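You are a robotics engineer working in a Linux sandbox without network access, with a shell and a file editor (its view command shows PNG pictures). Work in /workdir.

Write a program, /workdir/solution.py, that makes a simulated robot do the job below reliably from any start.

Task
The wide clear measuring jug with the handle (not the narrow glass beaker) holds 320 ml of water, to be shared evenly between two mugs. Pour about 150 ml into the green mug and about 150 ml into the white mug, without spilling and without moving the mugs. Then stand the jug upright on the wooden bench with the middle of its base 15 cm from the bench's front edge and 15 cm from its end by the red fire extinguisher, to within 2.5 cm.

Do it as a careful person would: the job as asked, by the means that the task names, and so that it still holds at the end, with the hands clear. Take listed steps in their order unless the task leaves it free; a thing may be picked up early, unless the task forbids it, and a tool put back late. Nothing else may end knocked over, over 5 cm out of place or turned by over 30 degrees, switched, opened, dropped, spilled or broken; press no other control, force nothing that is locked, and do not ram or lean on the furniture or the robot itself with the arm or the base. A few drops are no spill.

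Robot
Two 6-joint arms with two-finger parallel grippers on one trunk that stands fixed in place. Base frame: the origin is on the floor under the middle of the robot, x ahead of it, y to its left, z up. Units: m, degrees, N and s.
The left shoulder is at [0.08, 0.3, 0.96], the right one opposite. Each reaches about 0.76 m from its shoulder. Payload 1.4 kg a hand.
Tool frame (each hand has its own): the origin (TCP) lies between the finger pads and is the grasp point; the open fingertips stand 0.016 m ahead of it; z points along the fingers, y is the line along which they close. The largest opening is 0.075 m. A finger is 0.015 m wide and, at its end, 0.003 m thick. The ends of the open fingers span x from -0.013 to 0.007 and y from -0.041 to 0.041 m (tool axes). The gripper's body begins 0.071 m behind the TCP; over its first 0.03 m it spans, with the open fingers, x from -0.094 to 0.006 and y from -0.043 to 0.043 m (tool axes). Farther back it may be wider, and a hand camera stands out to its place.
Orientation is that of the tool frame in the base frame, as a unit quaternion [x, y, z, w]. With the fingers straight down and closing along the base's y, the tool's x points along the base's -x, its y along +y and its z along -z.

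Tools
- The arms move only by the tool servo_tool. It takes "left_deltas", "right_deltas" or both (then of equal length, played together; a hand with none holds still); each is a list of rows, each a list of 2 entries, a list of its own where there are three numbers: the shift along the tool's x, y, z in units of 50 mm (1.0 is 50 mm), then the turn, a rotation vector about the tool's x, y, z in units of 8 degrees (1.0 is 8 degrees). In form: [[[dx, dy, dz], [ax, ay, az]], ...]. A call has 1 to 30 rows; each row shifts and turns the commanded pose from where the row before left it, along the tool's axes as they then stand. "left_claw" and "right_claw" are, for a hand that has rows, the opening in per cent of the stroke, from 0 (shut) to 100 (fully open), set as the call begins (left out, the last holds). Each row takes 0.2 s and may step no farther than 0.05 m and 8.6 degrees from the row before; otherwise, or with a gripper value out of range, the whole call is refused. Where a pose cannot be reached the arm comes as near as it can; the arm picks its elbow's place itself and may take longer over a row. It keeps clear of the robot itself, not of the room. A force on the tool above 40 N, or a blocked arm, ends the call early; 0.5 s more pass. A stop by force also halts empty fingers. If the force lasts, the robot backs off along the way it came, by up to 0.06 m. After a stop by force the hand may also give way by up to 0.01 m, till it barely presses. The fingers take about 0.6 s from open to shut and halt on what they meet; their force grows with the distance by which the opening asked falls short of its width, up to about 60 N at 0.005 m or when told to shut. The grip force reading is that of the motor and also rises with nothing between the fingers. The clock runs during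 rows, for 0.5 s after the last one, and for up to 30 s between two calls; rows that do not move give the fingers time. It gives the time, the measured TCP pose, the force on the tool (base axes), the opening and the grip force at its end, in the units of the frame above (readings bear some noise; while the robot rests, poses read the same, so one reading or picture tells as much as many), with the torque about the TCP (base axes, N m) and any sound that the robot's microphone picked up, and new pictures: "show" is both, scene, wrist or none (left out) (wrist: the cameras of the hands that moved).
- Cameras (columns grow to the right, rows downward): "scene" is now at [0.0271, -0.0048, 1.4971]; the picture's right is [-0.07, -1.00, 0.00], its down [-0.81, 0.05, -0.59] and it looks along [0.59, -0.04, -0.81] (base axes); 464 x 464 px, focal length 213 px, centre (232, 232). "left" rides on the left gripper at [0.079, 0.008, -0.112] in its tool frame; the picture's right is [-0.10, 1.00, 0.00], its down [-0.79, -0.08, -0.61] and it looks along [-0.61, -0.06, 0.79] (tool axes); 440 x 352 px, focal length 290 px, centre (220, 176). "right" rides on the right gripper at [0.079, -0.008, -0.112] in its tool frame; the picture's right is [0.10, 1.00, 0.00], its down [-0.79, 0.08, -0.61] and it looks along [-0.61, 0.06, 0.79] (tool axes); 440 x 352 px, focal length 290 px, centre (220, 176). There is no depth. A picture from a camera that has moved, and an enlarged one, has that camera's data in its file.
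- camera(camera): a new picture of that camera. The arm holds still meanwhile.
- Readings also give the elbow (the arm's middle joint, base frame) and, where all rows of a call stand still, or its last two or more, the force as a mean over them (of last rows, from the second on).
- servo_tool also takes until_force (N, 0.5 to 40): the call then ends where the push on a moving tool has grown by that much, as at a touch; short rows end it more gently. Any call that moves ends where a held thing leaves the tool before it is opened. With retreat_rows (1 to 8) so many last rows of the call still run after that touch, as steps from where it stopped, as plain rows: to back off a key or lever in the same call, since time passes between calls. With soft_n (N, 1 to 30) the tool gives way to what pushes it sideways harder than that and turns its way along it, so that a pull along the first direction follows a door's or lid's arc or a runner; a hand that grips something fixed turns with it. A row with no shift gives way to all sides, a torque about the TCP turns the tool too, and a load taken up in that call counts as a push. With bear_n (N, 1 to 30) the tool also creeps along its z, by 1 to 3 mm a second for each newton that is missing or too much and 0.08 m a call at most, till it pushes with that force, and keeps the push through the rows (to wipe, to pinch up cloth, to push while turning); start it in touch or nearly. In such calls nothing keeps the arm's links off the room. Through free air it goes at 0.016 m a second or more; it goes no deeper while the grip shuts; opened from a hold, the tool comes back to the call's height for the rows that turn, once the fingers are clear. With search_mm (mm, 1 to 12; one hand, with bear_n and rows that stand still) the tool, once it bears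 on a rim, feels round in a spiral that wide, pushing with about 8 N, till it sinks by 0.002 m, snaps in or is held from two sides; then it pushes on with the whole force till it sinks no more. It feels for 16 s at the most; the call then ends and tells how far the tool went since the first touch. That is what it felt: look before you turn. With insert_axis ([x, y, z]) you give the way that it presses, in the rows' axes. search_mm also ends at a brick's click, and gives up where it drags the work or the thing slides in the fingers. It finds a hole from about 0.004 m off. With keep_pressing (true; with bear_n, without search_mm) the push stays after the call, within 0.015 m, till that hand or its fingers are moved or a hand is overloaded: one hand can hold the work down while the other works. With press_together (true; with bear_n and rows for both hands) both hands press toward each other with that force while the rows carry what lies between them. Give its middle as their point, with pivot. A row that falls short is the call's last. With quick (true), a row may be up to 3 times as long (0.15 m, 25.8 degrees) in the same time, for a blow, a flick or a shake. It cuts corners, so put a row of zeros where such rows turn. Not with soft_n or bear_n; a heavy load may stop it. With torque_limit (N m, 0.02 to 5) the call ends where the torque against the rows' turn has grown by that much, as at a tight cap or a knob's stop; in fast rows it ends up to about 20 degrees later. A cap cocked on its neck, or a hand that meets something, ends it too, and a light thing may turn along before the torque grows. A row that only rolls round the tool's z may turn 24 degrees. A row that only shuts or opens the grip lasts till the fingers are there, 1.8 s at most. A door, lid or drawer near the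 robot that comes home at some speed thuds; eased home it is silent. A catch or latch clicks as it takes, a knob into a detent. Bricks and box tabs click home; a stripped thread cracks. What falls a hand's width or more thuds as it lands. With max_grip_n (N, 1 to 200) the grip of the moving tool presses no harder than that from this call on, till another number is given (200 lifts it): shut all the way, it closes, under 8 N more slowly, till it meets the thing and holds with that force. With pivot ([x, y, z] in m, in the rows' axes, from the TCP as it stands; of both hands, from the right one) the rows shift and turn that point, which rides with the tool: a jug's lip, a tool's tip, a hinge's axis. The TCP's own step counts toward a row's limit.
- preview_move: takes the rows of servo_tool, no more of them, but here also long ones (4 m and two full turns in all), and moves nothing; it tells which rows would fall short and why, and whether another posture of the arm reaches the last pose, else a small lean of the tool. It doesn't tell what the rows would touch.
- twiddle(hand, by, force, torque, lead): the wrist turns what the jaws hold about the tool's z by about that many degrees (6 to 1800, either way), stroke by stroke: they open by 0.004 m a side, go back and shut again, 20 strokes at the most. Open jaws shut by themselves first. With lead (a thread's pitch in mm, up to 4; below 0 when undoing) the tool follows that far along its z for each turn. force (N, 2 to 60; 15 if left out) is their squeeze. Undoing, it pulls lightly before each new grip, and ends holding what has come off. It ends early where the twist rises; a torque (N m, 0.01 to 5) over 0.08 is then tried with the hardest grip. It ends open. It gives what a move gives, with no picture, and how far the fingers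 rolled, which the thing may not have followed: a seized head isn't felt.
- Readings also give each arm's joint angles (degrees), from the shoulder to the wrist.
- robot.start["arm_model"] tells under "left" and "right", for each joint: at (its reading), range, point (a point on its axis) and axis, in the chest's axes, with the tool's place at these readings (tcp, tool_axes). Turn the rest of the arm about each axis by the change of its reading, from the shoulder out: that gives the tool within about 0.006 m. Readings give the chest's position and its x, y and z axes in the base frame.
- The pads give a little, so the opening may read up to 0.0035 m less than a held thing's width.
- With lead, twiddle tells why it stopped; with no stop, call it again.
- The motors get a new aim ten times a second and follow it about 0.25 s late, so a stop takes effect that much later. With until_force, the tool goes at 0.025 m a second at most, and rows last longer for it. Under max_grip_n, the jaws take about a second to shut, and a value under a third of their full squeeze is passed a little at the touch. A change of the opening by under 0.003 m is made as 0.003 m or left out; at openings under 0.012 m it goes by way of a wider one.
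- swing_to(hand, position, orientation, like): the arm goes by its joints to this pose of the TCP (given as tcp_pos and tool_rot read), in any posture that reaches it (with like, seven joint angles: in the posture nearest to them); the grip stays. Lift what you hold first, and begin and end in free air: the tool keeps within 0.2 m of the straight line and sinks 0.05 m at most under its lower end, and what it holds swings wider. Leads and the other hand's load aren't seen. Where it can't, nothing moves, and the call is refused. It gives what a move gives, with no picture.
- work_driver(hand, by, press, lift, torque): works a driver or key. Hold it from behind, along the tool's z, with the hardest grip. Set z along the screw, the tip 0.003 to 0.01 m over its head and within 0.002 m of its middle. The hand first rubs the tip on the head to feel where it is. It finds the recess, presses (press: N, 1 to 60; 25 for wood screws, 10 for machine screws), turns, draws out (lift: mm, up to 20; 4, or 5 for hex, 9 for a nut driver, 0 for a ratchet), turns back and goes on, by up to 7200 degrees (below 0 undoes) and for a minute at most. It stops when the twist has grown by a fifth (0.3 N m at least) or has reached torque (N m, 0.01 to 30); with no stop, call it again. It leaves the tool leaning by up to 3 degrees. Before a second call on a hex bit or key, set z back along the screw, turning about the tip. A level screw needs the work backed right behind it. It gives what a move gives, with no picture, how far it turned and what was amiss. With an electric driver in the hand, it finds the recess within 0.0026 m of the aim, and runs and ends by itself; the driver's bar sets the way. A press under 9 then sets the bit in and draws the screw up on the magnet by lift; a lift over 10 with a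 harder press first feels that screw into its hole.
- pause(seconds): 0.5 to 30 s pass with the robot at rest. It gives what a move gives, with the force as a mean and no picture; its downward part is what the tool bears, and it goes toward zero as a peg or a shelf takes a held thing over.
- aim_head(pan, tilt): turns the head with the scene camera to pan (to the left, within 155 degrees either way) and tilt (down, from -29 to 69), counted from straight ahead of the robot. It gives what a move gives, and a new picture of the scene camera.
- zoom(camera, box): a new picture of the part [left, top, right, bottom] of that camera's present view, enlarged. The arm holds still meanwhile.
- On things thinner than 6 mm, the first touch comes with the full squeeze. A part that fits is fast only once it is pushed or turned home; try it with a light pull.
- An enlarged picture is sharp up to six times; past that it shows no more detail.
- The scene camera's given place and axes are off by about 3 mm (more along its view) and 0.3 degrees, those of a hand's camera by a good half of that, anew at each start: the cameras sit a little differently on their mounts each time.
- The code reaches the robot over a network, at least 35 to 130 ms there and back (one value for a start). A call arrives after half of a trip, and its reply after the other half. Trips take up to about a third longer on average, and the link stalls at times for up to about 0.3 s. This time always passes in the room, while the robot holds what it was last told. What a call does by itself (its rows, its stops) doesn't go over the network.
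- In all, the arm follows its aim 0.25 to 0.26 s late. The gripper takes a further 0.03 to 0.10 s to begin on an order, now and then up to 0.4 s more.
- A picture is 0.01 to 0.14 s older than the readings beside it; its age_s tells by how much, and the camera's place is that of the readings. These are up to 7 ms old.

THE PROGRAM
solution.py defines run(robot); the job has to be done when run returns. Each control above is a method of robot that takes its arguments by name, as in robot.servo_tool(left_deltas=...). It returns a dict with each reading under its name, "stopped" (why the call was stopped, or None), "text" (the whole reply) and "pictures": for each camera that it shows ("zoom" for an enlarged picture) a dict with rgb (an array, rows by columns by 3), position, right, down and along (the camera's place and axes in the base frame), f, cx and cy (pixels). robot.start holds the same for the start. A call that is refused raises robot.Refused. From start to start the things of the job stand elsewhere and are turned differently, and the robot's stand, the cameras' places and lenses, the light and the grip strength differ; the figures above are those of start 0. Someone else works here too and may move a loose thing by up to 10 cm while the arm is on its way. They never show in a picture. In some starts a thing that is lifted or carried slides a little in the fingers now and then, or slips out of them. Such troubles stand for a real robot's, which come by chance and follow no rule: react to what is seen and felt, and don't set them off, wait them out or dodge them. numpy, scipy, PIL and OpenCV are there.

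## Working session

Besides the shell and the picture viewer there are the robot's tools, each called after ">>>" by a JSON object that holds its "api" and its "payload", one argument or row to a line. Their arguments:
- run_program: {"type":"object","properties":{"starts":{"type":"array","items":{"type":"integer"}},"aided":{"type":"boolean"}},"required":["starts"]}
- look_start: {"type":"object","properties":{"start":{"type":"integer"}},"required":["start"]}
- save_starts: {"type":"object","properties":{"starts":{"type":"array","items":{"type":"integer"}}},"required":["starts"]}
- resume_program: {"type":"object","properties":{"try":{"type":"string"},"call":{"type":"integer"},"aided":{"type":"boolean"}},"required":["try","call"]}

Start 0 reads:
time: 0.0
left_tcp_pos: [0.3981, 0.3017, 0.8855]
left_tool_rot: [0.002, 1.0, 0.003, 0.002]
left_ft_force: [0.7, 0.3, 0.7]
left_ft_torque: [0.02, 0.02, -0.01]
left_width: 0.0749
left_grip_force: 0.0
left_joint angles: [-0.1, 26.7, 0.0, 93.2, 59.9, 90.3, -0.3]
left_elbow: [0.199, 0.3, 1.1961]
right_tcp_pos: [0.3984, -0.2976, 0.8844]
right_tool_rot: [-0.004, 1.0, 0.003, 0.003]
right_ft_force: [0.3, -0.1, -0.5]
right_ft_torque: [0.03, -0.02, 0.01]
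right_width: 0.0749
right_grip_force: 0.1
right_joint angles: [0.3, 26.8, 0.0, 93.3, 59.6, 89.7, -0.3]
right_elbow: [0.199, -0.299, 1.196]
chest position: [0.0, -0.0, 0.9601]
chest axes: [[1.0, 0.0, 0.0], [0.0, 1.0, 0.0], [0.0, 0.0, 1.0]]
head pan, tilt: [-3.7, 53.9]
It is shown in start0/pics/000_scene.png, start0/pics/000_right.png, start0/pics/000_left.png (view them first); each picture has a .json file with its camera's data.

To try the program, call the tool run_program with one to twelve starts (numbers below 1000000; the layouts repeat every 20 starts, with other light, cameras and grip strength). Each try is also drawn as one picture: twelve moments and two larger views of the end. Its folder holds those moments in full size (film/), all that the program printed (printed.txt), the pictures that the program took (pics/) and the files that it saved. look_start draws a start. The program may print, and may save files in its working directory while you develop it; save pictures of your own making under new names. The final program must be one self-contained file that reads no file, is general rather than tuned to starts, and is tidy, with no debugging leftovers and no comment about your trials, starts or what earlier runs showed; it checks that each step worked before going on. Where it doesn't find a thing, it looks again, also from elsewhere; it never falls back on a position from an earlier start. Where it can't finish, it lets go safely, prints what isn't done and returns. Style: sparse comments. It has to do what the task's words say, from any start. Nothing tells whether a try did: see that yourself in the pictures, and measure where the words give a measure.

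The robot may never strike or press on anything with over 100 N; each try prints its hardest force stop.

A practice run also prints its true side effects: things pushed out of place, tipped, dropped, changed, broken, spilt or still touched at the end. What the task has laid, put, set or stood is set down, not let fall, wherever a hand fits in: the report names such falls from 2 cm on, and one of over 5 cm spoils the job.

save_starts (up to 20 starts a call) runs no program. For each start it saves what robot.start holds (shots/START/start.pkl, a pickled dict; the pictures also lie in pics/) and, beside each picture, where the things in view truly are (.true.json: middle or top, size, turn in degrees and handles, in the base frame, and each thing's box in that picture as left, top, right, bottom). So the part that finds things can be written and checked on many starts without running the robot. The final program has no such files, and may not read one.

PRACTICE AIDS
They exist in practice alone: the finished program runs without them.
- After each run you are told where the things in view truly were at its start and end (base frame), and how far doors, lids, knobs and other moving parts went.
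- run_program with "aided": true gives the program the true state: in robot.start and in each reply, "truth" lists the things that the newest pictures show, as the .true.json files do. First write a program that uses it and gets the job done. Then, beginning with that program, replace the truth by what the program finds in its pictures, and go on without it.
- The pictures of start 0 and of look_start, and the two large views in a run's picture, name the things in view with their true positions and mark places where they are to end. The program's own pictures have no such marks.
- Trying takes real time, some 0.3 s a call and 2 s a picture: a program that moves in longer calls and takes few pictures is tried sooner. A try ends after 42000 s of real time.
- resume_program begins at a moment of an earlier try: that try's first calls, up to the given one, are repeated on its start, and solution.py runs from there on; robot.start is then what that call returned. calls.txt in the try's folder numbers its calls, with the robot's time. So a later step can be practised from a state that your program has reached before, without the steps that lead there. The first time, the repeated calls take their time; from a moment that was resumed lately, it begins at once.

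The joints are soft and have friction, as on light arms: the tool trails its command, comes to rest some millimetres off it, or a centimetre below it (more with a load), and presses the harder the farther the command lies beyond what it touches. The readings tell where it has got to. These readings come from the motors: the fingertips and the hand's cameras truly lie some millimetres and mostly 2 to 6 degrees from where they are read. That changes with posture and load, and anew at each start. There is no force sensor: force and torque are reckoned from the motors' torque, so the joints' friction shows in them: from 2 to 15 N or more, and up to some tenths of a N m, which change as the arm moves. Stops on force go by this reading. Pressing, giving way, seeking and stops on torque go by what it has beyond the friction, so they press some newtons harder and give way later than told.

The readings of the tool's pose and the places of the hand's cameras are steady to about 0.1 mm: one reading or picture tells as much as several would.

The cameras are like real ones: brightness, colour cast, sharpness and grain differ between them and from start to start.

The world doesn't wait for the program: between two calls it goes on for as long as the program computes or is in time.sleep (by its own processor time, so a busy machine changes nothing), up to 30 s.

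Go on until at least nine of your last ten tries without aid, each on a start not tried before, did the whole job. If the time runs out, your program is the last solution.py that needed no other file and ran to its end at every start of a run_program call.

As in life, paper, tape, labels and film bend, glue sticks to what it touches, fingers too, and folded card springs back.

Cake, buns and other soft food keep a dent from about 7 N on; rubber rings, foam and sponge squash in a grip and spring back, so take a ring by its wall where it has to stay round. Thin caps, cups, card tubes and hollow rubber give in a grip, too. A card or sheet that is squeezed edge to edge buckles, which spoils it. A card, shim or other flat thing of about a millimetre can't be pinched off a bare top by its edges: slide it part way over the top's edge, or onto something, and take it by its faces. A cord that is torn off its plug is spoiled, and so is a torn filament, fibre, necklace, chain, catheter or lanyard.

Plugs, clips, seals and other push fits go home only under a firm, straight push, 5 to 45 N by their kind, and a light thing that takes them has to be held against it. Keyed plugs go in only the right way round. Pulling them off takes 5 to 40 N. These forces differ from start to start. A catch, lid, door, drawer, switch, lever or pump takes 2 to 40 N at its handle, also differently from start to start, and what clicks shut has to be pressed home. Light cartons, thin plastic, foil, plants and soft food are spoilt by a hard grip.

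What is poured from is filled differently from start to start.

```bash
cd /workdir; ls -laR . | head -50; cat start0/pics/*.json; nproc; free -g; python3 -c "import cv2,scipy,numpy;print(cv2.__version__,scipy.__version__,numpy.__version__)"
```

```text
.:
total 16
drwxr-xr-x  4 agent agent 4096 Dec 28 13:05 .
drwxr-xr-x 22 root  root  4096 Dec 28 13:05 ..
drwxr-xr-x  2 agent agent 4096 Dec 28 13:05 pics
drwxr-xr-x  3 agent agent 4096 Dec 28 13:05 start0

./pics:
total 8
drwxr-xr-x 2 agent agent 4096 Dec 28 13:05 .
drwxr-xr-x 4 agent agent 4096 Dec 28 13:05 ..

./start0:
total 12
drwxr-xr-x 3 agent agent 4096 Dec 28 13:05 .
drwxr-xr-x 4 agent agent 4096 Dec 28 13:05 ..
drwxr-xr-x 2 agent agent 4096 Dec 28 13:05 pics

./start0/pics:
total 736
drwxr-xr-x 2 agent agent   4096 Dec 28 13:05 .
drwxr-xr-x 3 agent agent   4096 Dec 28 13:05 ..
-rw-r--r-- 1 agent agent    198 Jan  1  1970 000_left.json
-rw-r--r-- 1 agent agent 216844 Jan  1  1970 000_left.png
-rw-r--r-- 1 agent agent    197 Jan  1  1970 000_right.json
-rw-r--r-- 1 agent agent 193849 Jan  1  1970 000_right.png
-rw-r--r-- 1 agent agent    200 Jan  1  1970 000_scene.json
-rw-r--r-- 1 agent agent 315997 Jan  1  1970 000_scene.png
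{"position": [0.3182, 0.3095, 0.9971], "right": [0.1006, 0.9949, 0.0059], "down": [0.785, -0.0831, 0.6138], "along": [0.6112, -0.0571, -0.7894], "f": 290.2, "cx": 220.0, "cy": 176.0, "age_s": 0.046}{"position": [0.3192, -0.3072, 0.9965], "right": [-0.1066, 0.9942, 0.0069], "down": [0.7837, 0.0798, 0.616], "along": [0.612, 0.0711, -0.7877], "f": 290.2, "cx": 220.0, "cy": 176.0, "age_s": 0.031}{"position": [0.0271, -0.0048, 1.4971], "right": [-0.0653, -0.9979, 0.0], "down": [-0.8058, 0.0527, -0.5898], "along": [0.5886, -0.0385, -0.8075], "f": 213.2, "cx": 232.0, "cy": 232.0, "age_s": 0.048}2
               total        used        free      shared  buff/cache   available
Mem:               3           0           3           0           0           3
Swap:              0           0           0
4.12.0 1.16.1 2.3.5
```

View /workdir/start0/pics/000_scene.png

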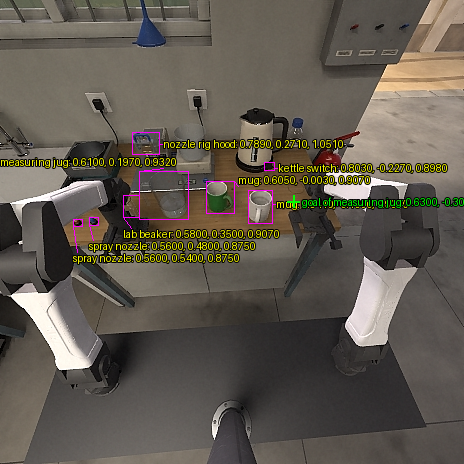

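View /workdir/start0/pics/000_right.png

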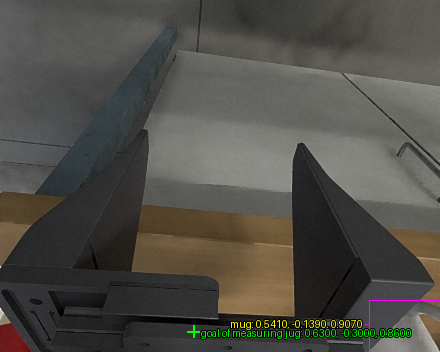

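View /workdir/start0/pics/000_left.png

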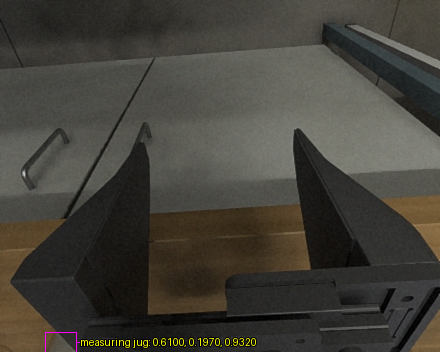

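>>> {"api": "save_starts", "payload": {
  "starts": [0,1,2,3,4,5,6,7,8,9,10,11,12,13,14,15,16,17,18,19]
}}

```text
shots/0: start.pkl, pics/000_scene.true.json, pics/000_right.true.json, pics/000_left.true.json
shots/1: start.pkl, pics/000_scene.true.json, pics/000_right.true.json, pics/000_left.true.json
shots/2: start.pkl, pics/000_scene.true.json, pics/000_right.true.json, pics/000_left.true.json
shots/3: start.pkl, pics/000_scene.true.json, pics/000_right.true.json, pics/000_left.true.json
shots/4: start.pkl, pics/000_scene.true.json, pics/000_right.true.json, pics/000_left.true.json
shots/5: start.pkl, pics/000_scene.true.json, pics/000_right.true.json, pics/000_left.true.json
shots/6: start.pkl, pics/000_scene.true.json, pics/000_right.true.json, pics/000_left.true.json
shots/7: start.pkl, pics/000_scene.true.json, pics/000_right.true.json, pics/000_left.true.json
shots/8: start.pkl, pics/000_scene.true.json, pics/000_right.true.json, pics/000_left.true.json
shots/9: start.pkl, pics/000_scene.true.json, pics/000_right.true.json, pics/000_left.true.json
shots/10: start.pkl, pics/000_scene.true.json, pics/000_right.true.json, pics/000_left.true.json
shots/11: start.pkl, pics/000_scene.true.json, pics/000_right.true.json, pics/000_left.true.json
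shots/12: start.pkl, pics/000_scene.true.json, pics/000_right.true.json, pics/000_left.true.json
shots/13: start.pkl, pics/000_scene.true.json, pics/000_right.true.json, pics/000_left.true.json
shots/14: start.pkl, pics/000_scene.true.json, pics/000_right.true.json, pics/000_left.true.json
shots/15: start.pkl, pics/000_scene.true.json, pics/000_right.true.json, pics/000_left.true.json
shots/16: start.pkl, pics/000_scene.true.json, pics/000_right.true.json, pics/000_left.true.json
shots/17: start.pkl, pics/000_scene.true.json, pics/000_right.true.json, pics/000_left.true.json
shots/18: start.pkl, pics/000_scene.true.json, pics/000_right.true.json, pics/000_left.true.json
shots/19: start.pkl, pics/000_scene.true.json, pics/000_right.true.json, pics/000_left.true.json
```

>>> {"api": "look_start", "payload": {
  "start": 1
}}

```text
time: 0.0
left_tcp_pos: [0.3985, 0.3008, 0.8857]
left_tool_rot: [0.004, 1.0, 0.005, 0.004]
left_ft_force: [0.0, -0.3, -0.3]
left_ft_torque: [0.0, -0.01, -0.05]
left_width: 0.075
left_grip_force: 0.1
left_joint angles: [0.2, 26.7, 0.0, 93.1, 59.8, 90.6, -0.2]
left_elbow: [0.199, 0.2991, 1.1962]
right_tcp_pos: [0.3961, -0.3009, 0.8849]
right_tool_rot: [0.0, 1.0, 0.003, -0.002]
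right_ft_force: [1.1, -0.7, 0.1]
right_ft_torque: [0.02, -0.01, 0.0]
right_width: 0.075
right_grip_force: 0.1
right_joint angles: [-0.3, 26.7, 0.0, 93.3, 60.1, 89.6, -0.3]
right_elbow: [0.199, -0.3011, 1.196]
chest position: [-0.0, 0.0, 0.9598]
chest axes: [[1.0, 0.0, 0.0], [0.0, 1.0, 0.0], [0.0, 0.0, 1.0]]
head pan, tilt: [-9.4, 35.7]
pictures: runs/002_start1/pics/000_scene.png, runs/002_start1/pics/000_right.png, runs/002_start1/pics/000_left.png
```

```bash
cd /workdir; cat shots/0/pics/000_scene.true.json; echo; python3 -c "
import pickle
s=pickle.load(open('shots/0/start.pkl','rb'))
for k,v in s.items():
    if k=='pictures':
        for a,b in v.items(): print(a,{x:(y if x!='rgb' else y.shape) for x,y in b.items()})
    else: print(k,repr(v))
"
```

```text
{"time_s": 0.0, "things": [{"name": "measuring jug", "centre": [0.61, 0.197, 0.932], "size": [0.173, 0.12, 0.145], "yaw": 90.0, "tilt": 0, "foot_top_z": [0.86, 1.005], "handles": [[0.61, 0.277, 0.94]], "box": [139, 171, 188, 219]}, {"name": "mug", "centre": [0.605, -0.003, 0.907], "size": [0.116, 0.078, 0.095], "yaw": -131.0, "tilt": 0, "foot_top_z": [0.86, 0.955], "handles": [[0.57, -0.043, 0.915]], "box": [206, 181, 234, 213]}, {"name": "mug", "centre": [0.541, -0.139, 0.907], "size": [0.116, 0.078, 0.095], "yaw": 165.0, "tilt": 0, "foot_top_z": [0.86, 0.955], "handles": [[0.489, -0.126, 0.915]], "box": [248, 190, 272, 223]}, {"name": "wash bench", "top": [0.79, 0.11, 0.86], "size": [1.06, 0.56], "yaw": -90.0}, {"name": "lab beaker", "centre": [0.58, 0.35, 0.907], "size": [0.075, 0.071, 0.095], "yaw": 90.0, "tilt": 0, "foot_top_z": [0.86, 0.955], "box": [123, 195, 139, 217]}, {"name": "spray nozzle", "centre": [0.56, 0.48, 0.875], "size": [0.023, 0.023, 0.03], "yaw": 90.0, "tilt": 0, "foot_top_z": [0.86, 0.89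], "box": [89, 217, 98, 225]}, {"name": "spray nozzle", "centre": [0.56, 0.54, 0.875], "size": [0.023, 0.023, 0.03], "yaw": 90.0, "tilt": 0, "foot_top_z": [0.86, 0.89], "box": [73, 219, 82, 226]}, {"name": "kettle switch", "centre": [0.803, -0.227, 0.898], "handles": [[0.799, -0.23, 0.902]], "moves": "turns", "axis": [0.5, -0.87, 0.0], "pivot": [0.837, -0.208, 0.898], "now": 0.0, "shut_open": [0.0, 14.0], "box": [264, 162, 274, 170]}, {"name": "nozzle rig hood", "centre": [0.789, 0.271, 1.051], "handles": [[0.768, 0.27, 1.085]], "moves": "turns", "axis": [0.0, 1.0, 0.0], "pivot": [0.83, 0.11, 1.032], "now": -0.0, "shut_open": [0.0, 100.0], "box": [132, 132, 159, 154]}]}
stopped None
text 'time: 0.0\nleft_tcp_pos: [0.3981, 0.3017, 0.8855]\nleft_tool_rot: [0.002, 1.0, 0.003, 0.002]\nleft_ft_force: [0.7, 0.3, 0.7]\nleft_ft_torque: [0.02, 0.02, -0.01]\nleft_width: 0.0749\nleft_grip_force: 0.0\nleft_joint angles: [-0.1, 26.7, 0.0, 93.2, 59.9, 90.3, -0.3]\nleft_elbow: [0.199, 0.3, 1.1961]\nright_tcp_pos: [0.3984, -0.2976, 0.8844]\nright_tool_rot: [-0.004, 1.0, 0.003, 0.003]\nright_ft_force: [0.3, -0.1, -0.5]\nright_ft_torque: [0.03, -0.02, 0.01]\nright_width: 0.0749\nright_grip_force: 0.1\nright_joint angles: [0.3, 26.8, 0.0, 93.3, 59.6, 89.7, -0.3]\nright_elbow: [0.199, -0.299, 1.196]\nchest position: [0.0, -0.0, 0.9601]\nchest axes: [[1.0, 0.0, 0.0], [0.0, 1.0, 0.0], [0.0, 0.0, 1.0]]\nhead pan, tilt: [-3.7, 53.9]'
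time 0.0
left_tcp_pos [0.3981, 0.3017, 0.8855]
left_tool_rot [0.002, 1.0, 0.003, 0.002]
left_ft_force [0.7, 0.3, 0.7]
left_ft_torque [0.02, 0.02, -0.01]
left_width 0.0749
left_grip_force 0.0
left_joint angles [-0.1, 26.7, 0.0, 93.2, 59.9, 90.3, -0.3]
left_elbow [0.199, 0.3, 1.1961]
right_tcp_pos [0.3984, -0.2976, 0.8844]
right_tool_rot [-0.004, 1.0, 0.003, 0.003]
right_ft_force [0.3, -0.1, -0.5]
right_ft_torque [0.03, -0.02, 0.01]
right_width 0.0749
right_grip_force 0.1
right_joint angles [0.3, 26.8, 0.0, 93.3, 59.6, 89.7, -0.3]
right_elbow [0.199, -0.299, 1.196]
chest position [0.0, -0.0, 0.9601]
chest axes [[1.0, 0.0, 0.0], [0.0, 1.0, 0.0], [0.0, 0.0, 1.0]]
head pan, tilt [-3.7, 53.9]
scene {'position': array([ 0.0271, -0.0048,  1.4971]), 'right': array([-0.0653, -0.9979,  0.    ]), 'down': array([-0.8058,  0.0527, -0.5898]), 'along': array([ 0.5886, -0.0385, -0.8075]), 'f': 213.2, 'cx': 232.0, 'cy': 232.0, 'age_s': 0.048, 'rgb': (464, 464, 3)}
right {'position': array([ 0.3192, -0.3072,  0.9965]), 'right': array([-0.1066,  0.9942,  0.0069]), 'down': array([0.7837, 0.0798, 0.616 ]), 'along': array([ 0.612 ,  0.0711, -0.7877]), 'f': 290.2, 'cx': 220.0, 'cy': 176.0, 'age_s': 0.031, 'rgb': (352, 440, 3)}
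left {'position': array([0.3182, 0.3095, 0.9971]), 'right': array([0.1006, 0.9949, 0.0059]), 'down': array([ 0.785 , -0.0831,  0.6138]), 'along': array([ 0.6112, -0.0571, -0.7894]), 'f': 290.2, 'cx': 220.0, 'cy': 176.0, 'age_s': 0.046, 'rgb': (352, 440, 3)}
arm_model {'left': {'at': [-0.12, 26.71, 0.0, 93.17, 59.91, 90.26, -0.28], 'range': [[-148.0, 173.0], [-88.0, 118.0], [0.0, 0.0], [2.0, 175.0], [-88.0, 88.0], [2.0, 178.0], [-118.0, 118.0]], 'point': [[0.06, 0.3, -0.0409], [0.08, 0.3, 0.0], [0.08, 0.3, 0.0], [0.1987, 0.3003, 0.2358], [0.441, 0.3007, 0.1658], [0.4808, 0.3008, 0.092], [0.4414, 0.3009, 0.0565]], 'axis': [[0.0, 0.0, -1.0], [-0.002, 1.0, 0.0], [0.0, 0.0, 0.0], [-0.002, 1.0, 0.0], [-0.002, 1.0, 0.0], [1.0, 0.002, 0.0037], [-0.0037, -0.0045, 1.0]], 'slides': [False, False, False, False, False, False, False], 'tcp': [0.3979, 0.3016, -0.0746], 'tool_axes': [[-1.0, 0.003, -0.0036], [0.0029, 1.0, 0.0045], [0.0037, 0.0045, -1.0]]}, 'right': {'at': [0.29, 26.79, 0.0, 93.29, 59.63, 89.65, -0.26], 'range': [[-148.0, 173.0], [-88.0, 118.0], [0.0, 0.0], [2.0, 175.0], [-88.0, 88.0], [2.0, 178.0], [-118.0, 118.0]], 'point': [[0.06, -0.3, -0.0409], [0.08, -0.2999, 0.0], [0.08, -0.2999, 0.0], [0.199, -0.2993, 0.2357], [0.4411, -0.2981, 0.1648], [0.4809, -0.2979, 0.091], [0.4416, -0.2979, 0.0555]], 'axis': [[0.0, 0.0, 1.0], [-0.005, 1.0, 0.0], [0.0, 0.0, 0.0], [-0.005, 1.0, 0.0], [-0.005, 1.0, 0.0], [-1.0, -0.005, -0.0052], [0.0052, 0.0061, -1.0]], 'slides': [False, False, False, False, False, False, False], 'tcp': [0.3983, -0.2975, -0.0757], 'tool_axes': [[-0.9999, -0.0095, -0.0052], [-0.0096, 0.9999, 0.006], [0.0052, 0.0061, -1.0]]}}
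```

```bash
cd /workdir; python3 -c "
import json,pickle
for i in range(20):
    t=json.load(open(f'shots/{i}/pics/000_scene.true.json'))
    s=pickle.load(open(f'shots/{i}/start.pkl','rb'))
    print(i,s['head pan, tilt'],s['pictures']['scene']['position'],s['pictures']['scene']['f'])
    L=t if isinstance(t,list) else t.get('things',t)
    for o in L:
        print('   ',{k:v for k,v in o.items() if k!='box'})
" | head -150
python3 -c "
from PIL import Image
import pickle
W=Image.new('RGB',(464*4,464*3))
for i in range(12):
    s=pickle.load(open(f'/workdir/shots/{i}/start.pkl','rb'))
    W.paste(Image.fromarray(s['pictures']['scene']['rgb']),((i%4)*464,(i//4)*464))
W.save('/workdir/m.png')"
```

```text
0 [-3.7, 53.9] [ 0.0271 -0.0048  1.4971] 213.2
    {'name': 'measuring jug', 'centre': [0.61, 0.197, 0.932], 'size': [0.173, 0.12, 0.145], 'yaw': 90.0, 'tilt': 0, 'foot_top_z': [0.86, 1.005], 'handles': [[0.61, 0.277, 0.94]]}
    {'name': 'mug', 'centre': [0.605, -0.003, 0.907], 'size': [0.116, 0.078, 0.095], 'yaw': -131.0, 'tilt': 0, 'foot_top_z': [0.86, 0.955], 'handles': [[0.57, -0.043, 0.915]]}
    {'name': 'mug', 'centre': [0.541, -0.139, 0.907], 'size': [0.116, 0.078, 0.095], 'yaw': 165.0, 'tilt': 0, 'foot_top_z': [0.86, 0.955], 'handles': [[0.489, -0.126, 0.915]]}
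    {'name': 'wash bench', 'top': [0.79, 0.11, 0.86], 'size': [1.06, 0.56], 'yaw': -90.0}
    {'name': 'lab beaker', 'centre': [0.58, 0.35, 0.907], 'size': [0.075, 0.071, 0.095], 'yaw': 90.0, 'tilt': 0, 'foot_top_z': [0.86, 0.955]}
    {'name': 'spray nozzle', 'centre': [0.56, 0.48, 0.875], 'size': [0.023, 0.023, 0.03], 'yaw': 90.0, 'tilt': 0, 'foot_top_z': [0.86, 0.89]}
    {'name': 'spray nozzle', 'centre': [0.56, 0.54, 0.875], 'size': [0.023, 0.023, 0.03], 'yaw': 90.0, 'tilt': 0, 'foot_top_z': [0.86, 0.89]}
    {'name': 'kettle switch', 'centre': [0.803, -0.227, 0.898], 'handles': [[0.799, -0.23, 0.902]], 'moves': 'turns', 'axis': [0.5, -0.87, 0.0], 'pivot': [0.837, -0.208, 0.898], 'now': 0.0, 'shut_open': [0.0, 14.0]}
    {'name': 'nozzle rig hood', 'centre': [0.789, 0.271, 1.051], 'handles': [[0.768, 0.27, 1.085]], 'moves': 'turns', 'axis': [0.0, 1.0, 0.0], 'pivot': [0.83, 0.11, 1.032], 'now': -0.0, 'shut_open': [0.0, 100.0]}
1 [-9.4, 35.7] [ 0.0404 -0.0143  1.5227] 173.2
    {'name': 'measuring jug', 'centre': [0.586, 0.199, 0.932], 'size': [0.173, 0.12, 0.145], 'yaw': 90.0, 'tilt': 0, 'foot_top_z': [0.86, 1.005], 'handles': [[0.586, 0.279, 0.94]]}
    {'name': 'mug', 'centre': [0.6, 0.016, 0.907], 'size': [0.116, 0.078, 0.095], 'yaw': 164.0, 'tilt': 0, 'foot_top_z': [0.86, 0.955], 'handles': [[0.548, 0.031, 0.915]]}
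    {'name': 'mug', 'centre': [0.548, -0.116, 0.907], 'size': [0.116, 0.078, 0.095], 'yaw': 162.0, 'tilt': 0, 'foot_top_z': [0.86, 0.955], 'handles': [[0.497, -0.099, 0.915]]}
    {'name': 'wash bench', 'top': [0.79, 0.11, 0.86], 'size': [1.06, 0.56], 'yaw': -90.0}
    {'name': 'lab beaker', 'centre': [0.58, 0.35, 0.907], 'size': [0.075, 0.071, 0.095], 'yaw': 90.0, 'tilt': 0, 'foot_top_z': [0.86, 0.955]}
    {'name': 'spray nozzle', 'centre': [0.56, 0.48, 0.875], 'size': [0.023, 0.023, 0.03], 'yaw': 90.0, 'tilt': 0, 'foot_top_z': [0.86, 0.89]}
    {'name': 'teaspoon', 'centre': [0.66, 0.45, 0.867], 'size': [0.14, 0.029, 0.014], 'yaw': -180.0, 'tilt': 0, 'foot_top_z': [0.86, 0.874], 'handles': [[0.679, 0.45, 0.867]]}
    {'name': 'nozzle rig hood', 'centre': [0.789, 0.271, 1.051], 'handles': [[0.768, 0.27, 1.085]], 'moves': 'turns', 'axis': [0.0, 1.0, 0.0], 'pivot': [0.83, 0.11, 1.032], 'now': -0.0, 'shut_open': [0.0, 100.0]}
2 [1.2, 55.1] [0.026  0.0015 1.4956] 198.9
    {'name': 'measuring jug', 'centre': [0.615, 0.284, 0.932], 'size': [0.173, 0.12, 0.145], 'yaw': 90.0, 'tilt': 0, 'foot_top_z': [0.86, 1.005], 'handles': [[0.615, 0.364, 0.94]]}
    {'name': 'mug', 'centre': [0.59, 0.118, 0.907], 'size': [0.116, 0.078, 0.095], 'yaw': 90.0, 'tilt': 0, 'foot_top_z': [0.86, 0.955], 'handles': [[0.59, 0.172, 0.915]]}
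    {'name': 'mug', 'centre': [0.592, -0.026, 0.907], 'size': [0.116, 0.078, 0.095], 'yaw': -31.0, 'tilt': 0, 'foot_top_z': [0.86, 0.955], 'handles': [[0.639, -0.053, 0.915]]}
    {'name': 'wash bench', 'top': [0.79, 0.21, 0.86], 'size': [1.06, 0.56], 'yaw': -90.0}
    {'name': 'lab beaker', 'centre': [0.58, 0.45, 0.907], 'size': [0.075, 0.071, 0.095], 'yaw': 90.0, 'tilt': 0, 'foot_top_z': [0.86, 0.955]}
    {'name': 'nozzle rig hood', 'centre': [0.789, 0.371, 1.051], 'handles': [[0.768, 0.37, 1.085]], 'moves': 'turns', 'axis': [0.0, 1.0, 0.0], 'pivot': [0.83, 0.21, 1.032], 'now': -0.0, 'shut_open': [0.0, 100.0]}
    {'name': 'kettle switch', 'centre': [0.803, -0.127, 0.898], 'handles': [[0.799, -0.13, 0.902]], 'moves': 'turns', 'axis': [0.5, -0.87, 0.0], 'pivot': [0.837, -0.108, 0.898], 'now': 0.0, 'shut_open': [0.0, 14.0]}
3 [-7.2, 50.1] [ 0.0303 -0.0096  1.502 ] 225.8
    {'name': 'measuring jug', 'centre': [0.581, 0.18, 0.932], 'size': [0.173, 0.12, 0.145], 'yaw': 90.0, 'tilt': 0, 'foot_top_z': [0.86, 1.005], 'handles': [[0.581, 0.26, 0.94]]}
    {'name': 'mug', 'centre': [0.561, 0.015, 0.907], 'size': [0.116, 0.078, 0.095], 'yaw': -179.0, 'tilt': 0, 'foot_top_z': [0.86, 0.955], 'handles': [[0.508, 0.013, 0.915]]}
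    {'name': 'mug', 'centre': [0.586, -0.106, 0.907], 'size': [0.116, 0.078, 0.095], 'yaw': 13.0, 'tilt': 0, 'foot_top_z': [0.86, 0.955], 'handles': [[0.639, -0.094, 0.915]]}
    {'name': 'wash bench', 'top': [0.79, 0.11, 0.86], 'size': [1.06, 0.56], 'yaw': -90.0}
    {'name': 'lab beaker', 'centre': [0.58, 0.35, 0.907], 'size': [0.075, 0.071, 0.095], 'yaw': 90.0, 'tilt': 0, 'foot_top_z': [0.86, 0.955]}
    {'name': 'spray nozzle', 'centre': [0.56, 0.48, 0.875], 'size': [0.023, 0.023, 0.03], 'yaw': 90.0, 'tilt': 0, 'foot_top_z': [0.86, 0.89]}
    {'name': 'spray nozzle', 'centre': [0.56, 0.54, 0.875], 'size': [0.023, 0.023, 0.03], 'yaw': 90.0, 'tilt': 0, 'foot_top_z': [0.86, 0.89]}
    {'name': 'kettle switch', 'centre': [0.803, -0.227, 0.898], 'handles': [[0.799, -0.23, 0.902]], 'moves': 'turns', 'axis': [0.5, -0.87, 0.0], 'pivot': [0.837, -0.208, 0.898], 'now': 0.0, 'shut_open': [0.0, 14.0]}
    {'name': 'nozzle rig hood', 'centre': [0.789, 0.271, 1.051], 'handles': [[0.768, 0.27, 1.085]], 'moves': 'turns', 'axis': [0.0, 1.0, 0.0], 'pivot': [0.83, 0.11, 1.032], 'now': -0.0, 'shut_open': [0.0, 100.0]}
4 [1.0, 50.1] [3.1000e-02 1.4000e-03 1.5021e+00] 204.4
    {'name': 'measuring jug', 'centre': [0.617, 0.239, 0.932], 'size': [0.173, 0.12, 0.145], 'yaw': 90.0, 'tilt': 0, 'foot_top_z': [0.86, 1.005], 'handles': [[0.617, 0.319, 0.94]]}
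    {'name': 'mug', 'centre': [0.624, 0.058, 0.907], 'size': [0.116, 0.078, 0.095], 'yaw': -21.0, 'tilt': 0, 'foot_top_z': [0.86, 0.955], 'handles': [[0.674, 0.039, 0.915]]}
    {'name': 'mug', 'centre': [0.6, -0.072, 0.907], 'size': [0.116, 0.078, 0.095], 'yaw': 90.0, 'tilt': 0, 'foot_top_z': [0.86, 0.955], 'handles': [[0.6, -0.018, 0.915]]}
    {'name': 'wash bench', 'top': [0.79, 0.16, 0.86], 'size': [1.06, 0.56], 'yaw': -90.0}
    {'name': 'spray nozzle', 'centre': [0.56, 0.53, 0.875], 'size': [0.023, 0.023, 0.03], 'yaw': 90.0, 'tilt': 0, 'foot_top_z': [0.86, 0.89]}
    {'name': 'kettle switch', 'centre': [0.803, -0.177, 0.898], 'handles': [[0.799, -0.18, 0.902]], 'moves': 'turns', 'axis': [0.5, -0.87, 0.0], 'pivot': [0.837, -0.158, 0.898], 'now': 0.0, 'shut_open': [0.0, 14.0]}
    {'name': 'nozzle rig hood', 'centre': [0.789, 0.321, 1.051], 'handles': [[0.768, 0.32, 1.085]], 'moves': 'turns', 'axis': [0.0, 1.0, 0.0], 'pivot': [0.83, 0.16, 1.032], 'now': -0.0, 'shut_open': [0.0, 100.0]}
5 [-3.7, 49.4] [ 0.0314 -0.0049  1.503 ] 180.6
    {'name': 'measuring jug', 'centre': [0.585, 0.232, 0.932], 'size': [0.173, 0.12, 0.145], 'yaw': 90.0, 'tilt': 0, 'foot_top_z': [0.86, 1.005], 'handles': [[0.585, 0.312, 0.94]]}
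    {'name': 'mug', 'centre': [0.573, 0.063, 0.907], 'size': [0.116, 0.078, 0.095], 'yaw': 105.0, 'tilt': 0, 'foot_top_z': [0.86, 0.955], 'handles': [[0.559, 0.115, 0.915]]}
    {'name': 'mug', 'centre': [0.581, -0.08, 0.907], 'size': [0.116, 0.078, 0.095], 'yaw': -156.0, 'tilt': 0, 'foot_top_z': [0.86, 0.955], 'handles': [[0.532, -0.102, 0.915]]}
    {'name': 'wash bench', 'top': [0.79, 0.16, 0.86], 'size': [1.06, 0.56], 'yaw': -90.0}
    {'name': 'lab beaker', 'centre': [0.58, 0.4, 0.907], 'size': [0.075, 0.071, 0.095], 'yaw': 90.0, 'tilt': 0, 'foot_top_z': [0.86, 0.955]}
    {'name': 'spray nozzle', 'centre': [0.56, 0.53, 0.875], 'size': [0.023, 0.023, 0.03], 'yaw': 90.0, 'tilt': 0, 'foot_top_z': [0.86, 0.89]}
    {'name': 'teaspoon', 'centre': [0.66, 0.5, 0.867], 'size': [0.14, 0.029, 0.014], 'yaw': -180.0, 'tilt': 0, 'foot_top_z': [0.86, 0.874], 'handles': [[0.679, 0.5, 0.867]]}
    {'name': 'nozzle rig hood', 'centre': [0.789, 0.321, 1.051], 'handles': [[0.768, 0.32, 1.085]], 'moves': 'turns', 'axis': [0.0, 1.0, 0.0], 'pivot': [0.83, 0.16, 1.032], 'now': -0.0, 'shut_open': [0.0, 100.0]}
6 [-0.9, 43.7] [ 3.6400e-02 -1.4000e-03  1.5109e+00] 239.8
    {'name': 'measuring jug', 'centre': [0.589, 0.241, 0.932], 'size': [0.173, 0.12, 0.145], 'yaw': 90.0, 'tilt': 0, 'foot_top_z': [0.86, 1.005], 'handles': [[0.589, 0.321, 0.94]]}
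    {'name': 'mug', 'centre': [0.577, 0.065, 0.907], 'size': [0.116, 0.078, 0.095], 'yaw': -16.0, 'tilt': 0, 'foot_top_z': [0.86, 0.955], 'handles': [[0.629, 0.05, 0.915]]}
    {'name': 'mug', 'centre': [0.604, -0.106, 0.907], 'size': [0.116, 0.078, 0.095], 'yaw': 174.0, 'tilt': 0, 'foot_top_z': [0.86, 0.955], 'handles': [[0.551, -0.101, 0.915]]}
    {'name': 'wash bench', 'top': [0.79, 0.16, 0.86], 'size': [1.06, 0.56], 'yaw': -90.0}
    {'name': 'spray nozzle', 'centre': [0.56, 0.53, 0.875], 'size': [0.023, 0.023, 0.03], 'yaw': 90.0, 'tilt': 0, 'foot_top_z': [0.86, 0.89]}
    {'name': 'teaspoon', 'centre': [0.66, 0.5, 0.867], 'size': [0.14, 0.029, 0.014], 'yaw': -180.0, 'tilt': 0, 'foot_top_z': [0.86, 0.874], 'handles': [[0.679, 0.5, 0.867]]}
    {'name': 'kettle switch', 'centre': [0.803, -0.177, 0.898], 'handles': [[0.799, -0.18, 0.902]], 'moves': 'turns', 'axis': [0.5, -0.87, 0.0], 'pivot': [0.837, -0.158, 0.898], 'now': 0.0, 'shut_open': [0.0, 14.0]}
    {'name': 'nozzle rig hood', 'centre': [0.789, 0.321, 1.051], 'handles': [[0.768, 0.32, 1.085]], 'moves': 'turns', 'axis': [0.0, 1.0, 0.0], 'pivot': [0.83, 0.16, 1.032], 'now': -0.0, 'shut_open': [0.0, 100.0]}
7 [-2.6, 49.2] [ 0.0317 -0.0036  1.5033] 202.3
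    {'name': 'measuring jug', 'centre': [0.583, 0.197, 0.932], 'size': [0.173, 0.12, 0.145], 'yaw': 90.0, 'tilt': 0, 'foot_top_z': [0.86, 1.005], 'handles': [[0.583, 0.277, 0.94]]}
    {'name': 'mug', 'centre': [0.583, 0.017, 0.907], 'size': [0.116, 0.078, 0.095], 'yaw': 164.0, 'tilt': 0, 'foot_top_z': [0.86, 0.955], 'handles': [[0.531, 0.031, 0.915]]}
    {'name': 'mug', 'centre': [0.549, -0.113, 0.907], 'size': [0.116, 0.078, 0.095], 'yaw': -96.0, 'tilt': 0, 'foot_top_z': [0.86, 0.955], 'handles': [[0.543, -0.166, 0.915]]}
    {'name': 'wash bench', 'top': [0.79, 0.11, 0.86], 'size': [1.06, 0.56], 'yaw': -90.0}
    {'name': 'lab beaker', 'centre': [0.58, 0.35, 0.907], 'size': [0.075, 0.071, 0.095], 'yaw': 90.0, 'tilt': 0, 'foot_top_z': [0.86, 0.955]}
    {'name': 'spray nozzle', 'centre': [0.56, 0.48, 0.875], 'size': [0.023, 0.023, 0.03], 'yaw': 90.0, 'tilt': 0, 'foot_top_z': [0.86, 0.89]}
    {'name': 'kettle switch', 'centre': [0.803, -0.227, 0.898], 'handles': [[0.799, -0.23, 0.902]], 'moves': 'turns', 'axis': [0.5, -0.87, 0.0], 'pivot': [0.837, -0.208, 0.898], 'now': 0.0, 'shut_open': [0.0, 14.0]}
    {'name': 'nozzle rig hood', 'centre': [0.789, 0.271, 1.051], 'handles': [[0.768, 0.27, 1.085]], 'moves': 'turns', 'axis': [0.0, 1.0, 0.0], 'pivot': [0.83, 0.11, 1.032], 'now': -0.0, 'shut_open': [0.0, 100.0]}
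8 [7.2, 46.7] [0.0333 0.0101 1.5066] 212.1
    {'name': 'measuring jug', 'centre': [0.583, 0.285, 0.932], 'size': [0.173, 0.12, 0.145], 'yaw': 90.0, 'tilt': 0, 'foot_top_z': [0.86, 1.005], 'handles': [[0.583, 0.365, 0.94]]}
    {'name': 'mug', 'centre': [0.575, 0.119, 0.907], 'size': [0.116, 0.078, 0.095], 'yaw': 169.0, 'tilt': 0, 'foot_top_z': [0.86, 0.955], 'handles': [[0.523, 0.13, 0.915]]}
    {'name': 'mug', 'centre': [0.62, -0.026, 0.907], 'size': [0.116, 0.078, 0.095], 'yaw': 6.0, 'tilt': 0, 'foot_top_z': [0.86, 0.955], 'handles': [[0.673, -0.02, 0.915]]}
    {'name': 'wash bench', 'top': [0.79, 0.21, 0.86], 'size': [1.06, 0.56], 'yaw': -90.0}
    {'name': 'lab beaker', 'centre': [0.58, 0.45, 0.907], 'size': [0.075, 0.071, 0.095], 'yaw': 90.0, 'tilt': 0, 'foot_top_z': [0.86, 0.955]}
    {'name': 'nozzle rig hood', 'centre': [0.789, 0.371, 1.051], 'handles': [[0.768, 0.37, 1.085]], 'moves': 'turns', 'axis': [0.0, 1.0, 0.0], 'pivot': [0.83, 0.21, 1.032], 'now': -0.0, 'shut_open': [0.0, 100.0]}
    {'name': 'kettle switch', 'centre': [0.803, -0.127, 0.898], 'handles': [[0.799, -0.13, 0.902]], 'moves': 'turns', 'axis': [0.5, -0.87, 0.0], 'pivot': [0.837, -0.108, 0.898], 'now': 0.0, 'shut_open': [0.0, 14.0]}
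9 [-1.4, 36.0] [ 0.0415 -0.0021  1.5224] 191.4
    {'name': 'measuring jug', 'centre': [0.59, 0.18, 0.932], 'size': [0.173, 0.12, 0.145], 'yaw': 90.0, 'tilt': 0, 'foot_top_z': [0.86, 1.005], 'handles': [[0.59, 0.26, 0.94]]}
    {'name': 'mug', 'centre': [0.59, 0.018, 0.907], 'size': [0.116, 0.078, 0.095], 'yaw': 90.0, 'tilt': 0, 'foot_top_z': [0.86, 0.955], 'handles': [[0.59, 0.072, 0.915]]}
    {'name': 'mug', 'centre': [0.551, -0.144, 0.907], 'size': [0.116, 0.078, 0.095], 'yaw': 163.0, 'tilt': 0, 'foot_top_z': [0.86, 0.955], 'handles': [[0.5, -0.128, 0.915]]}
    {'name': 'wash bench', 'top': [0.79, 0.11, 0.86], 'size': [1.06, 0.56], 'yaw': -90.0}
    {'name': 'lab beaker', 'centre': [0.58, 0.35, 0.907], 'size': [0.075, 0.071, 0.095], 'yaw': 90.0, 'tilt': 0, 'foot_top_z': [0.86, 0.955]}
    {'name': 'spray nozzle', 'centre': [0.56, 0.48, 0.875], 'size': [0.023, 0.023, 0.03], 'yaw': 90.0, 'tilt': 0, 'foot_top_z': [0.86, 0.89]}
    {'name': 'teaspoon', 'centre': [0.66, 0.45, 0.867], 'size': [0.14, 0.029, 0.014], 'yaw': -180.0, 'tilt': 0, 'foot_top_z': [0.86, 0.874], 'handles': [[0.679, 0.45, 0.867]]}
    {'name': 'nozzle rig hood', 'centre': [0.789, 0.271, 1.051], 'handles': [[0.768, 0.27, 1.085]], 'moves': 'turns', 'axis': [0.0, 1.0, 0.0], 'pivot': [0.83, 0.11, 1.032], 'now': -0.0, 'shut_open': [0.0, 100.0]}
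10 [2.0, 34.9] [0.0421 0.0032 1.524 ] 174.8
    {'name': 'measuring jug', 'centre': [0.652, 0.246, 0.932], 'size': [0.173, 0.12, 0.145], 'yaw': 90.0, 'tilt': 0, 'foot_top_z': [0.86, 1.005], 'handles': [[0.652, 0.326, 0.94]]}
    {'name': 'mug', 'centre': [0.623, 0.078, 0.907], 'size': [0.116, 0.078, 0.095], 'yaw': -5.0, 'tilt': 0, 'foot_top_z': [0.86, 0.955], 'handles': [[0.676, 0.073, 0.915]]}
    {'name': 'mug', 'centre': [0.651, -0.072, 0.907], 'size': [0.116, 0.078, 0.095], 'yaw': -100.0, 'tilt': 0, 'foot_top_z': [0.86, 0.955], 'handles': [[0.642, -0.124, 0.915]]}
    {'name': 'wash bench', 'top': [0.84, 0.16, 0.86], 'size': [1.06, 0.56], 'yaw': -90.0}
    {'name': 'teaspoon', 'centre': [0.71, 0.5, 0.867], 'size': [0.14, 0.029, 0.014], 'yaw': -180.0, 'tilt': 0, 'foot_top_z': [0.86, 0.874], 'handles': [[0.729, 0.5, 0.867]]}
11 [-2.5, 38.4] [ 0.04   -0.0037  1.5187] 233.0
    {'name': 'measuring jug', 'centre': [0.601, 0.238, 0.932], 'size': [0.173, 0.12, 0.145], 'yaw': 90.0, 'tilt': 0, 'foot_top_z': [0.86, 1.005], 'handles': [[0.601, 0.318, 0.94]]}
    {'name': 'mug', 'centre': [0.588, 0.057, 0.907], 'size': [0.116, 0.078, 0.095], 'yaw': -172.0, 'tilt': 0, 'foot_top_z': [0.86, 0.955], 'handles': [[0.535, 0.049, 0.915]]}
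    {'name': 'mug', 'centre': [0.539, -0.088, 0.907], 'size': [0.116, 0.078, 0.095], 'yaw': 170.0, 'tilt': 0, 'foot_top_z': [0.86, 0.955], 'handles': [[0.486, -0.079, 0.915]]}
    {'name': 'wash bench', 'top': [0.79, 0.16, 0.86], 'size': [1.06, 0.56], 'yaw': -90.0}
    {'name': 'teaspoon', 'centre': [0.66, 0.5, 0.867], 'size': [0.14, 0.029, 0.014], 'yaw': -180.0, 'tilt': 0, 'foot_top_z': [0.86, 0.874], 'handles': [[0.679, 0.5, 0.867]]}
    {'name': 'kettle switch', 'centre': [0.803, -0.177, 0.898], 'handles': [[0.799, -0.18, 0.902]], 'moves': 'turns', 'axis': [0.5, -0.87, 0.0], 'pivot': [0.837, -0.158, 0.898], 'now': 0.0, 'shut_open': [0.0, 14.0]}
    {'name': 'nozzle rig hood', 'centre': [0.789, 0.321, 1.051], 'handles': [[0.768, 0.32, 1.085]], 'moves': 'turns', 'axis': [0.0, 1.0, 0.0], 'pivot': [0.83, 0.16, 1.032], 'now': -0.0, 'shut_open': [0.0, 100.0]}
12 [3.5, 40.4] [0.0386 0.0052 1.5157] 176.1
    {'name': 'measuring jug', 'centre': [0.58, 0.235, 0.932], 'size': [0.173, 0.12, 0.145], 'yaw': 90.0, 'tilt': 0, 'foot_top_z': [0.86, 1.005], 'handles': [[0.58, 0.315, 0.94]]}
    {'name': 'mug', 'centre': [0.556, 0.04, 0.907], 'size': [0.116, 0.078, 0.095], 'yaw': 22.0, 'tilt': 0, 'foot_top_z': [0.86, 0.955], 'handles': [[0.605, 0.06, 0.915]]}
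    {'name': 'mug', 'centre': [0.569, -0.101, 0.907], 'size': [0.116, 0.078, 0.095], 'yaw': 7.0, 'tilt': 0, 'foot_top_z': [0.86, 0.955], 'handles': [[0.622, -0.094, 0.915]]}
    {'name': 'wash bench', 'top': [0.79, 0.16, 0.86], 'size': [1.06, 0.56], 'yaw': -90.0}
    {'name': 'lab beaker', 'centre': [0.58, 0.4, 0.907], 'size': [0.075, 0.071, 0.095], 'yaw': 90.0, 'tilt': 0, 'foot_top_z': [0.86, 0.955]}
    {'name': 'teaspoon', 'centre': [0.66, 0.5, 0.867], 'size': [0.14, 0.029, 0.014], 'yaw': -180.0, 'tilt': 0, 'foot_top_z': [0.86, 0.874], 'handles': [[0.679, 0.5, 0.867]]}
    {'name': 'nozzle rig hood', 'centre': [0.789, 0.321, 1.051], 'handles': [[0.768, 0.32, 1.085]], 'moves': 'turns', 'axis': [0.0, 1.0, 0.0], 'pivot': [0.83, 0.16, 1.032], 'now': -0.0, 'shut_open': [0.0, 100.0]}
13 [-6.3, 50.3] [ 0.0303 -0.0084  1.5017] 183.4
    {'name': 'measuring jug', 'centre': [0.589, 0.193, 0.932], 'size': [0.173, 0.12, 0.145], 'yaw': 90.0, 'tilt': 0, 'foot_top_z': [0.86, 1.005], 'handles': [[0.589, 0.273, 0.94]]}
    {'name': 'mug', 'centre': [0.544, 0.009, 0.907], 'size': [0.116, 0.078, 0.095], 'yaw': -176.0, 'tilt': 0, 'foot_top_z': [0.86, 0.955], 'handles': [[0.491, 0.006, 0.915]]}
    {'name': 'mug', 'centre': [0.598, -0.125, 0.907], 'size': [0.116, 0.078, 0.095], 'yaw': -158.0, 'tilt': 0, 'foot_top_z': [0.86, 0.955], 'handles': [[0.549, -0.145, 0.915]]}
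    {'name': 'wash bench', 'top': [0.79, 0.11, 0.86], 'size': [1.06, 0.56], 'yaw': -90.0}
    {'name': 'lab beaker', 'centre': [0.58, 0.35, 0.907], 'size': [0.075, 0.071, 0.095], 'yaw': 90.0, 'tilt': 0, 'foot_top_z': [0.86, 0.955]}
    {'name': 'spray nozzle', 'centre': [0.56, 0.48, 0.875], 'size': [0.023, 0.023, 0.03], 'yaw': 90.0, 'tilt': 0, 'foot_top_z': [0.86, 0.89]}
    {'name': 'nozzle rig hood', 'centre': [0.789, 0.271, 1.051], 'handles': [[0.768, 0.27, 1.085]], 'moves': 'turns', 'axis': [0.0, 1.0, 0.0], 'pivot': [0.83, 0.11, 1.032], 'now': -0.0, 'shut_open': [0.0, 100.0]}
14 [0.6, 45.8] [3.470e-02 9.000e-04 1.508e+00] 227.3
    {'name': 'measuring jug', 'centre': [0.603, 0.257, 0.932], 'size': [0.173, 0.12, 0.145], 'yaw': 90.0, 'tilt': 0, 'foot_top_z': [0.86, 1.005], 'handles': [[0.603, 0.337, 0.94]]}
    {'name': 'mug', 'centre': [0.574, 0.085, 0.907], 'size': [0.116, 0.078, 0.095], 'yaw': -113.0, 'tilt': 0, 'foot_top_z': [0.86, 0.955], 'handles': [[0.553, 0.035, 0.915]]}
    {'name': 'mug', 'centre': [0.584, -0.078, 0.907], 'size': [0.116, 0.078, 0.095], 'yaw': -122.0, 'tilt': 0, 'foot_top_z': [0.86, 0.955], 'handles': [[0.555, -0.124, 0.915]]}
    {'name': 'wash bench', 'top': [0.79, 0.16, 0.86], 'size': [1.06, 0.56], 'yaw': -90.0}
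    {'name': 'teaspoon', 'centre': [0.66, 0.5, 0.867], 'size': [0.14, 0.029, 0.014], 'yaw': -180.0, 'tilt': 0, 'foot_top_z': [0.86, 0.874], 'handles': [[0.679, 0.5, 0.867]]}
    {'name': 'kettle switch', 'centre': [0.803, -0.177, 0.898], 'handles': [[0.799, -0.18, 0.902]], 'moves': 'turns', 'axis': [0.5, -0.87, 0.0], 'pivot': [0.837, -0.158, 0.898], 'now': 0.0, 'shut_open': [0.0, 14.0]}
    {'name': 'nozzle rig hood', 'centre': [0.789, 0.321, 1.051], 'handles': [[0.768, 0.32, 1.085]], 'moves': 'turns', 'axis': [0.0, 1.0, 0.0], 'pivot': [0.83, 0.16, 1.032], 'now': -0.0, 'shut_open': [0.0, 100.0]}
15 [0.4, 53.3] [2.7800e-02 5.0000e-04 1.4977e+00] 227.5
    {'name': 'measuring jug', 'centre': [0.593, 0.243, 0.932], 'size': [0.173, 0.12, 0.145], 'yaw': 90.0, 'tilt': 0, 'foot_top_z': [0.86, 1.005], 'handles': [[0.593, 0.323, 0.94]]}
    {'name': 'mug', 'centre': [0.59, 0.068, 0.907], 'size': [0.116, 0.078, 0.095], 'yaw': 90.0, 'tilt': 0, 'foot_top_z': [0.86, 0.955], 'handles': [[0.59, 0.122, 0.915]]}
    {'name': 'mug', 'centre': [0.594, -0.063, 0.907], 'size': [0.116, 0.078, 0.095], 'yaw': -94.0, 'tilt': 0, 'foot_top_z': [0.86, 0.955], 'handles': [[0.591, -0.116, 0.915]]}
    {'name': 'wash bench', 'top': [0.79, 0.16, 0.86], 'size': [1.06, 0.56], 'yaw': -90.0}
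    {'name': 'lab beaker', 'centre': [0.58, 0.4, 0.907], 'size': [0.075, 0.071, 0.095], 'yaw': 90.0, 'tilt': 0, 'foot_top_z': [0.86, 0.955]}
    {'name': 'spray nozzle', 'centre': [0.56, 0.53, 0.875], 'size': [0.023, 0.023, 0.03], 'yaw': 90.0, 'tilt': 0, 'foot_top_z': [0.86, 0.89]}
    {'name': 'teaspoon', 'centre': [0.66, 0.5, 0.867], 'size': [0.14, 0.029, 0.014], 'yaw': -180.0, 'tilt': 0, 'foot_top_z': [0.86, 0.874], 'handles': [[0.679, 0.5, 0.867]]}
    {'name': 'kettle switch', 'centre': [0.803, -0.177, 0.898], 'handles': [[0.799, -0.18, 0.902]], 'moves': 'turns', 'axis': [0.5, -0.87, 0.0], 'pivot': [0.837, -0.158, 0.898], 'now': 0.0, 'shut_open': [0.0, 14.0]}
    {'name': 'nozzle rig hood', 'centre': [0.789, 0.321, 1.051], 'handles': [[0.768, 0.32, 1.085]], 'moves': 'turns', 'axis': [0.0, 1.0, 0.0], 'pivot': [0.83, 0.16, 1.032], 'now': -0.0, 'shut_open': [0.0, 100.0]}
16 [1.9, 40.6] [0.0385 0.0028 1.5154] 227.0
    {'name': 'measuring jug', 'centre': [0.597, 0.29, 0.932], 'size': [0.173, 0.12, 0.145], 'yaw': 90.0, 'tilt': 0, 'foot_top_z': [0.86, 1.005], 'handles': [[0.597, 0.37, 0.94]]}
    {'name': 'mug', 'centre': [0.566, 0.119, 0.907], 'size': [0.116, 0.078, 0.095], 'yaw': 130.0, 'tilt': 0, 'foot_top_z': [0.86, 0.955], 'handles': [[0.531, 0.16, 0.915]]}
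    {'name': 'mug', 'centre': [0.558, -0.04, 0.907], 'size': [0.116, 0.078, 0.095], 'yaw': 24.0, 'tilt': 0, 'foot_top_z': [0.86, 0.955], 'handles': [[0.608, -0.018, 0.915]]}
    {'name': 'wash bench', 'top': [0.79, 0.21, 0.86], 'size': [1.06, 0.56], 'yaw': -90.0}
    {'name': 'lab beaker', 'centre': [0.58, 0.45, 0.907], 'size': [0.075, 0.071, 0.095], 'yaw': 90.0, 'tilt': 0, 'foot_top_z': [0.86, 0.955]}
    {'name': 'nozzle rig hood', 'centre': [0.789, 0.371, 1.051], 'handles': [[0.768, 0.37, 1.085]], 'moves': 'turns', 'axis': [0.0, 1.0, 0.0], 'pivot': [0.83, 0.21, 1.032], 'now': -0.0, 'shut_open': [0.0, 100.0]}
    {'name': 'kettle switch', 'centre': [0.803, -0.127, 0.898], 'handles': [[0.799, -0.13, 0.902]], 'moves': 'turns', 'axis': [0.5, -0.87, 0.0], 'pivot': [0.837, -0.108, 0.898], 'now': 0.0, 'shut_open': [0.0, 14.0]}
17 [0.8, 46.0] [3.4400e-02 1.2000e-03 1.5076e+00] 229.2
    {'name': 'measuring jug', 'centre': [0.614, 0.246, 0.932], 'size': [0.173, 0.12, 0.145], 'yaw': 90.0, 'tilt': 0, 'foot_top_z': [0.86, 1.005], 'handles': [[0.614, 0.326, 0.94]]}
    {'name': 'mug', 'centre': [0.606, 0.07, 0.907], 'size': [0.116, 0.078, 0.095], 'yaw': -77.0, 'tilt': 0, 'foot_top_z': [0.86, 0.955], 'handles': [[0.618, 0.017, 0.915]]}
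    {'name': 'mug', 'centre': [0.566, -0.072, 0.907], 'size': [0.116, 0.078, 0.095], 'yaw': -77.0, 'tilt': 0, 'foot_top_z': [0.86, 0.955], 'handles': [[0.578, -0.125, 0.915]]}
    {'name': 'wash bench', 'top': [0.79, 0.16, 0.86], 'size': [1.06, 0.56], 'yaw': -90.0}Exception ignored on flushing sys.stdout:
BrokenPipeError: [Errno 32] Broken pipe
```

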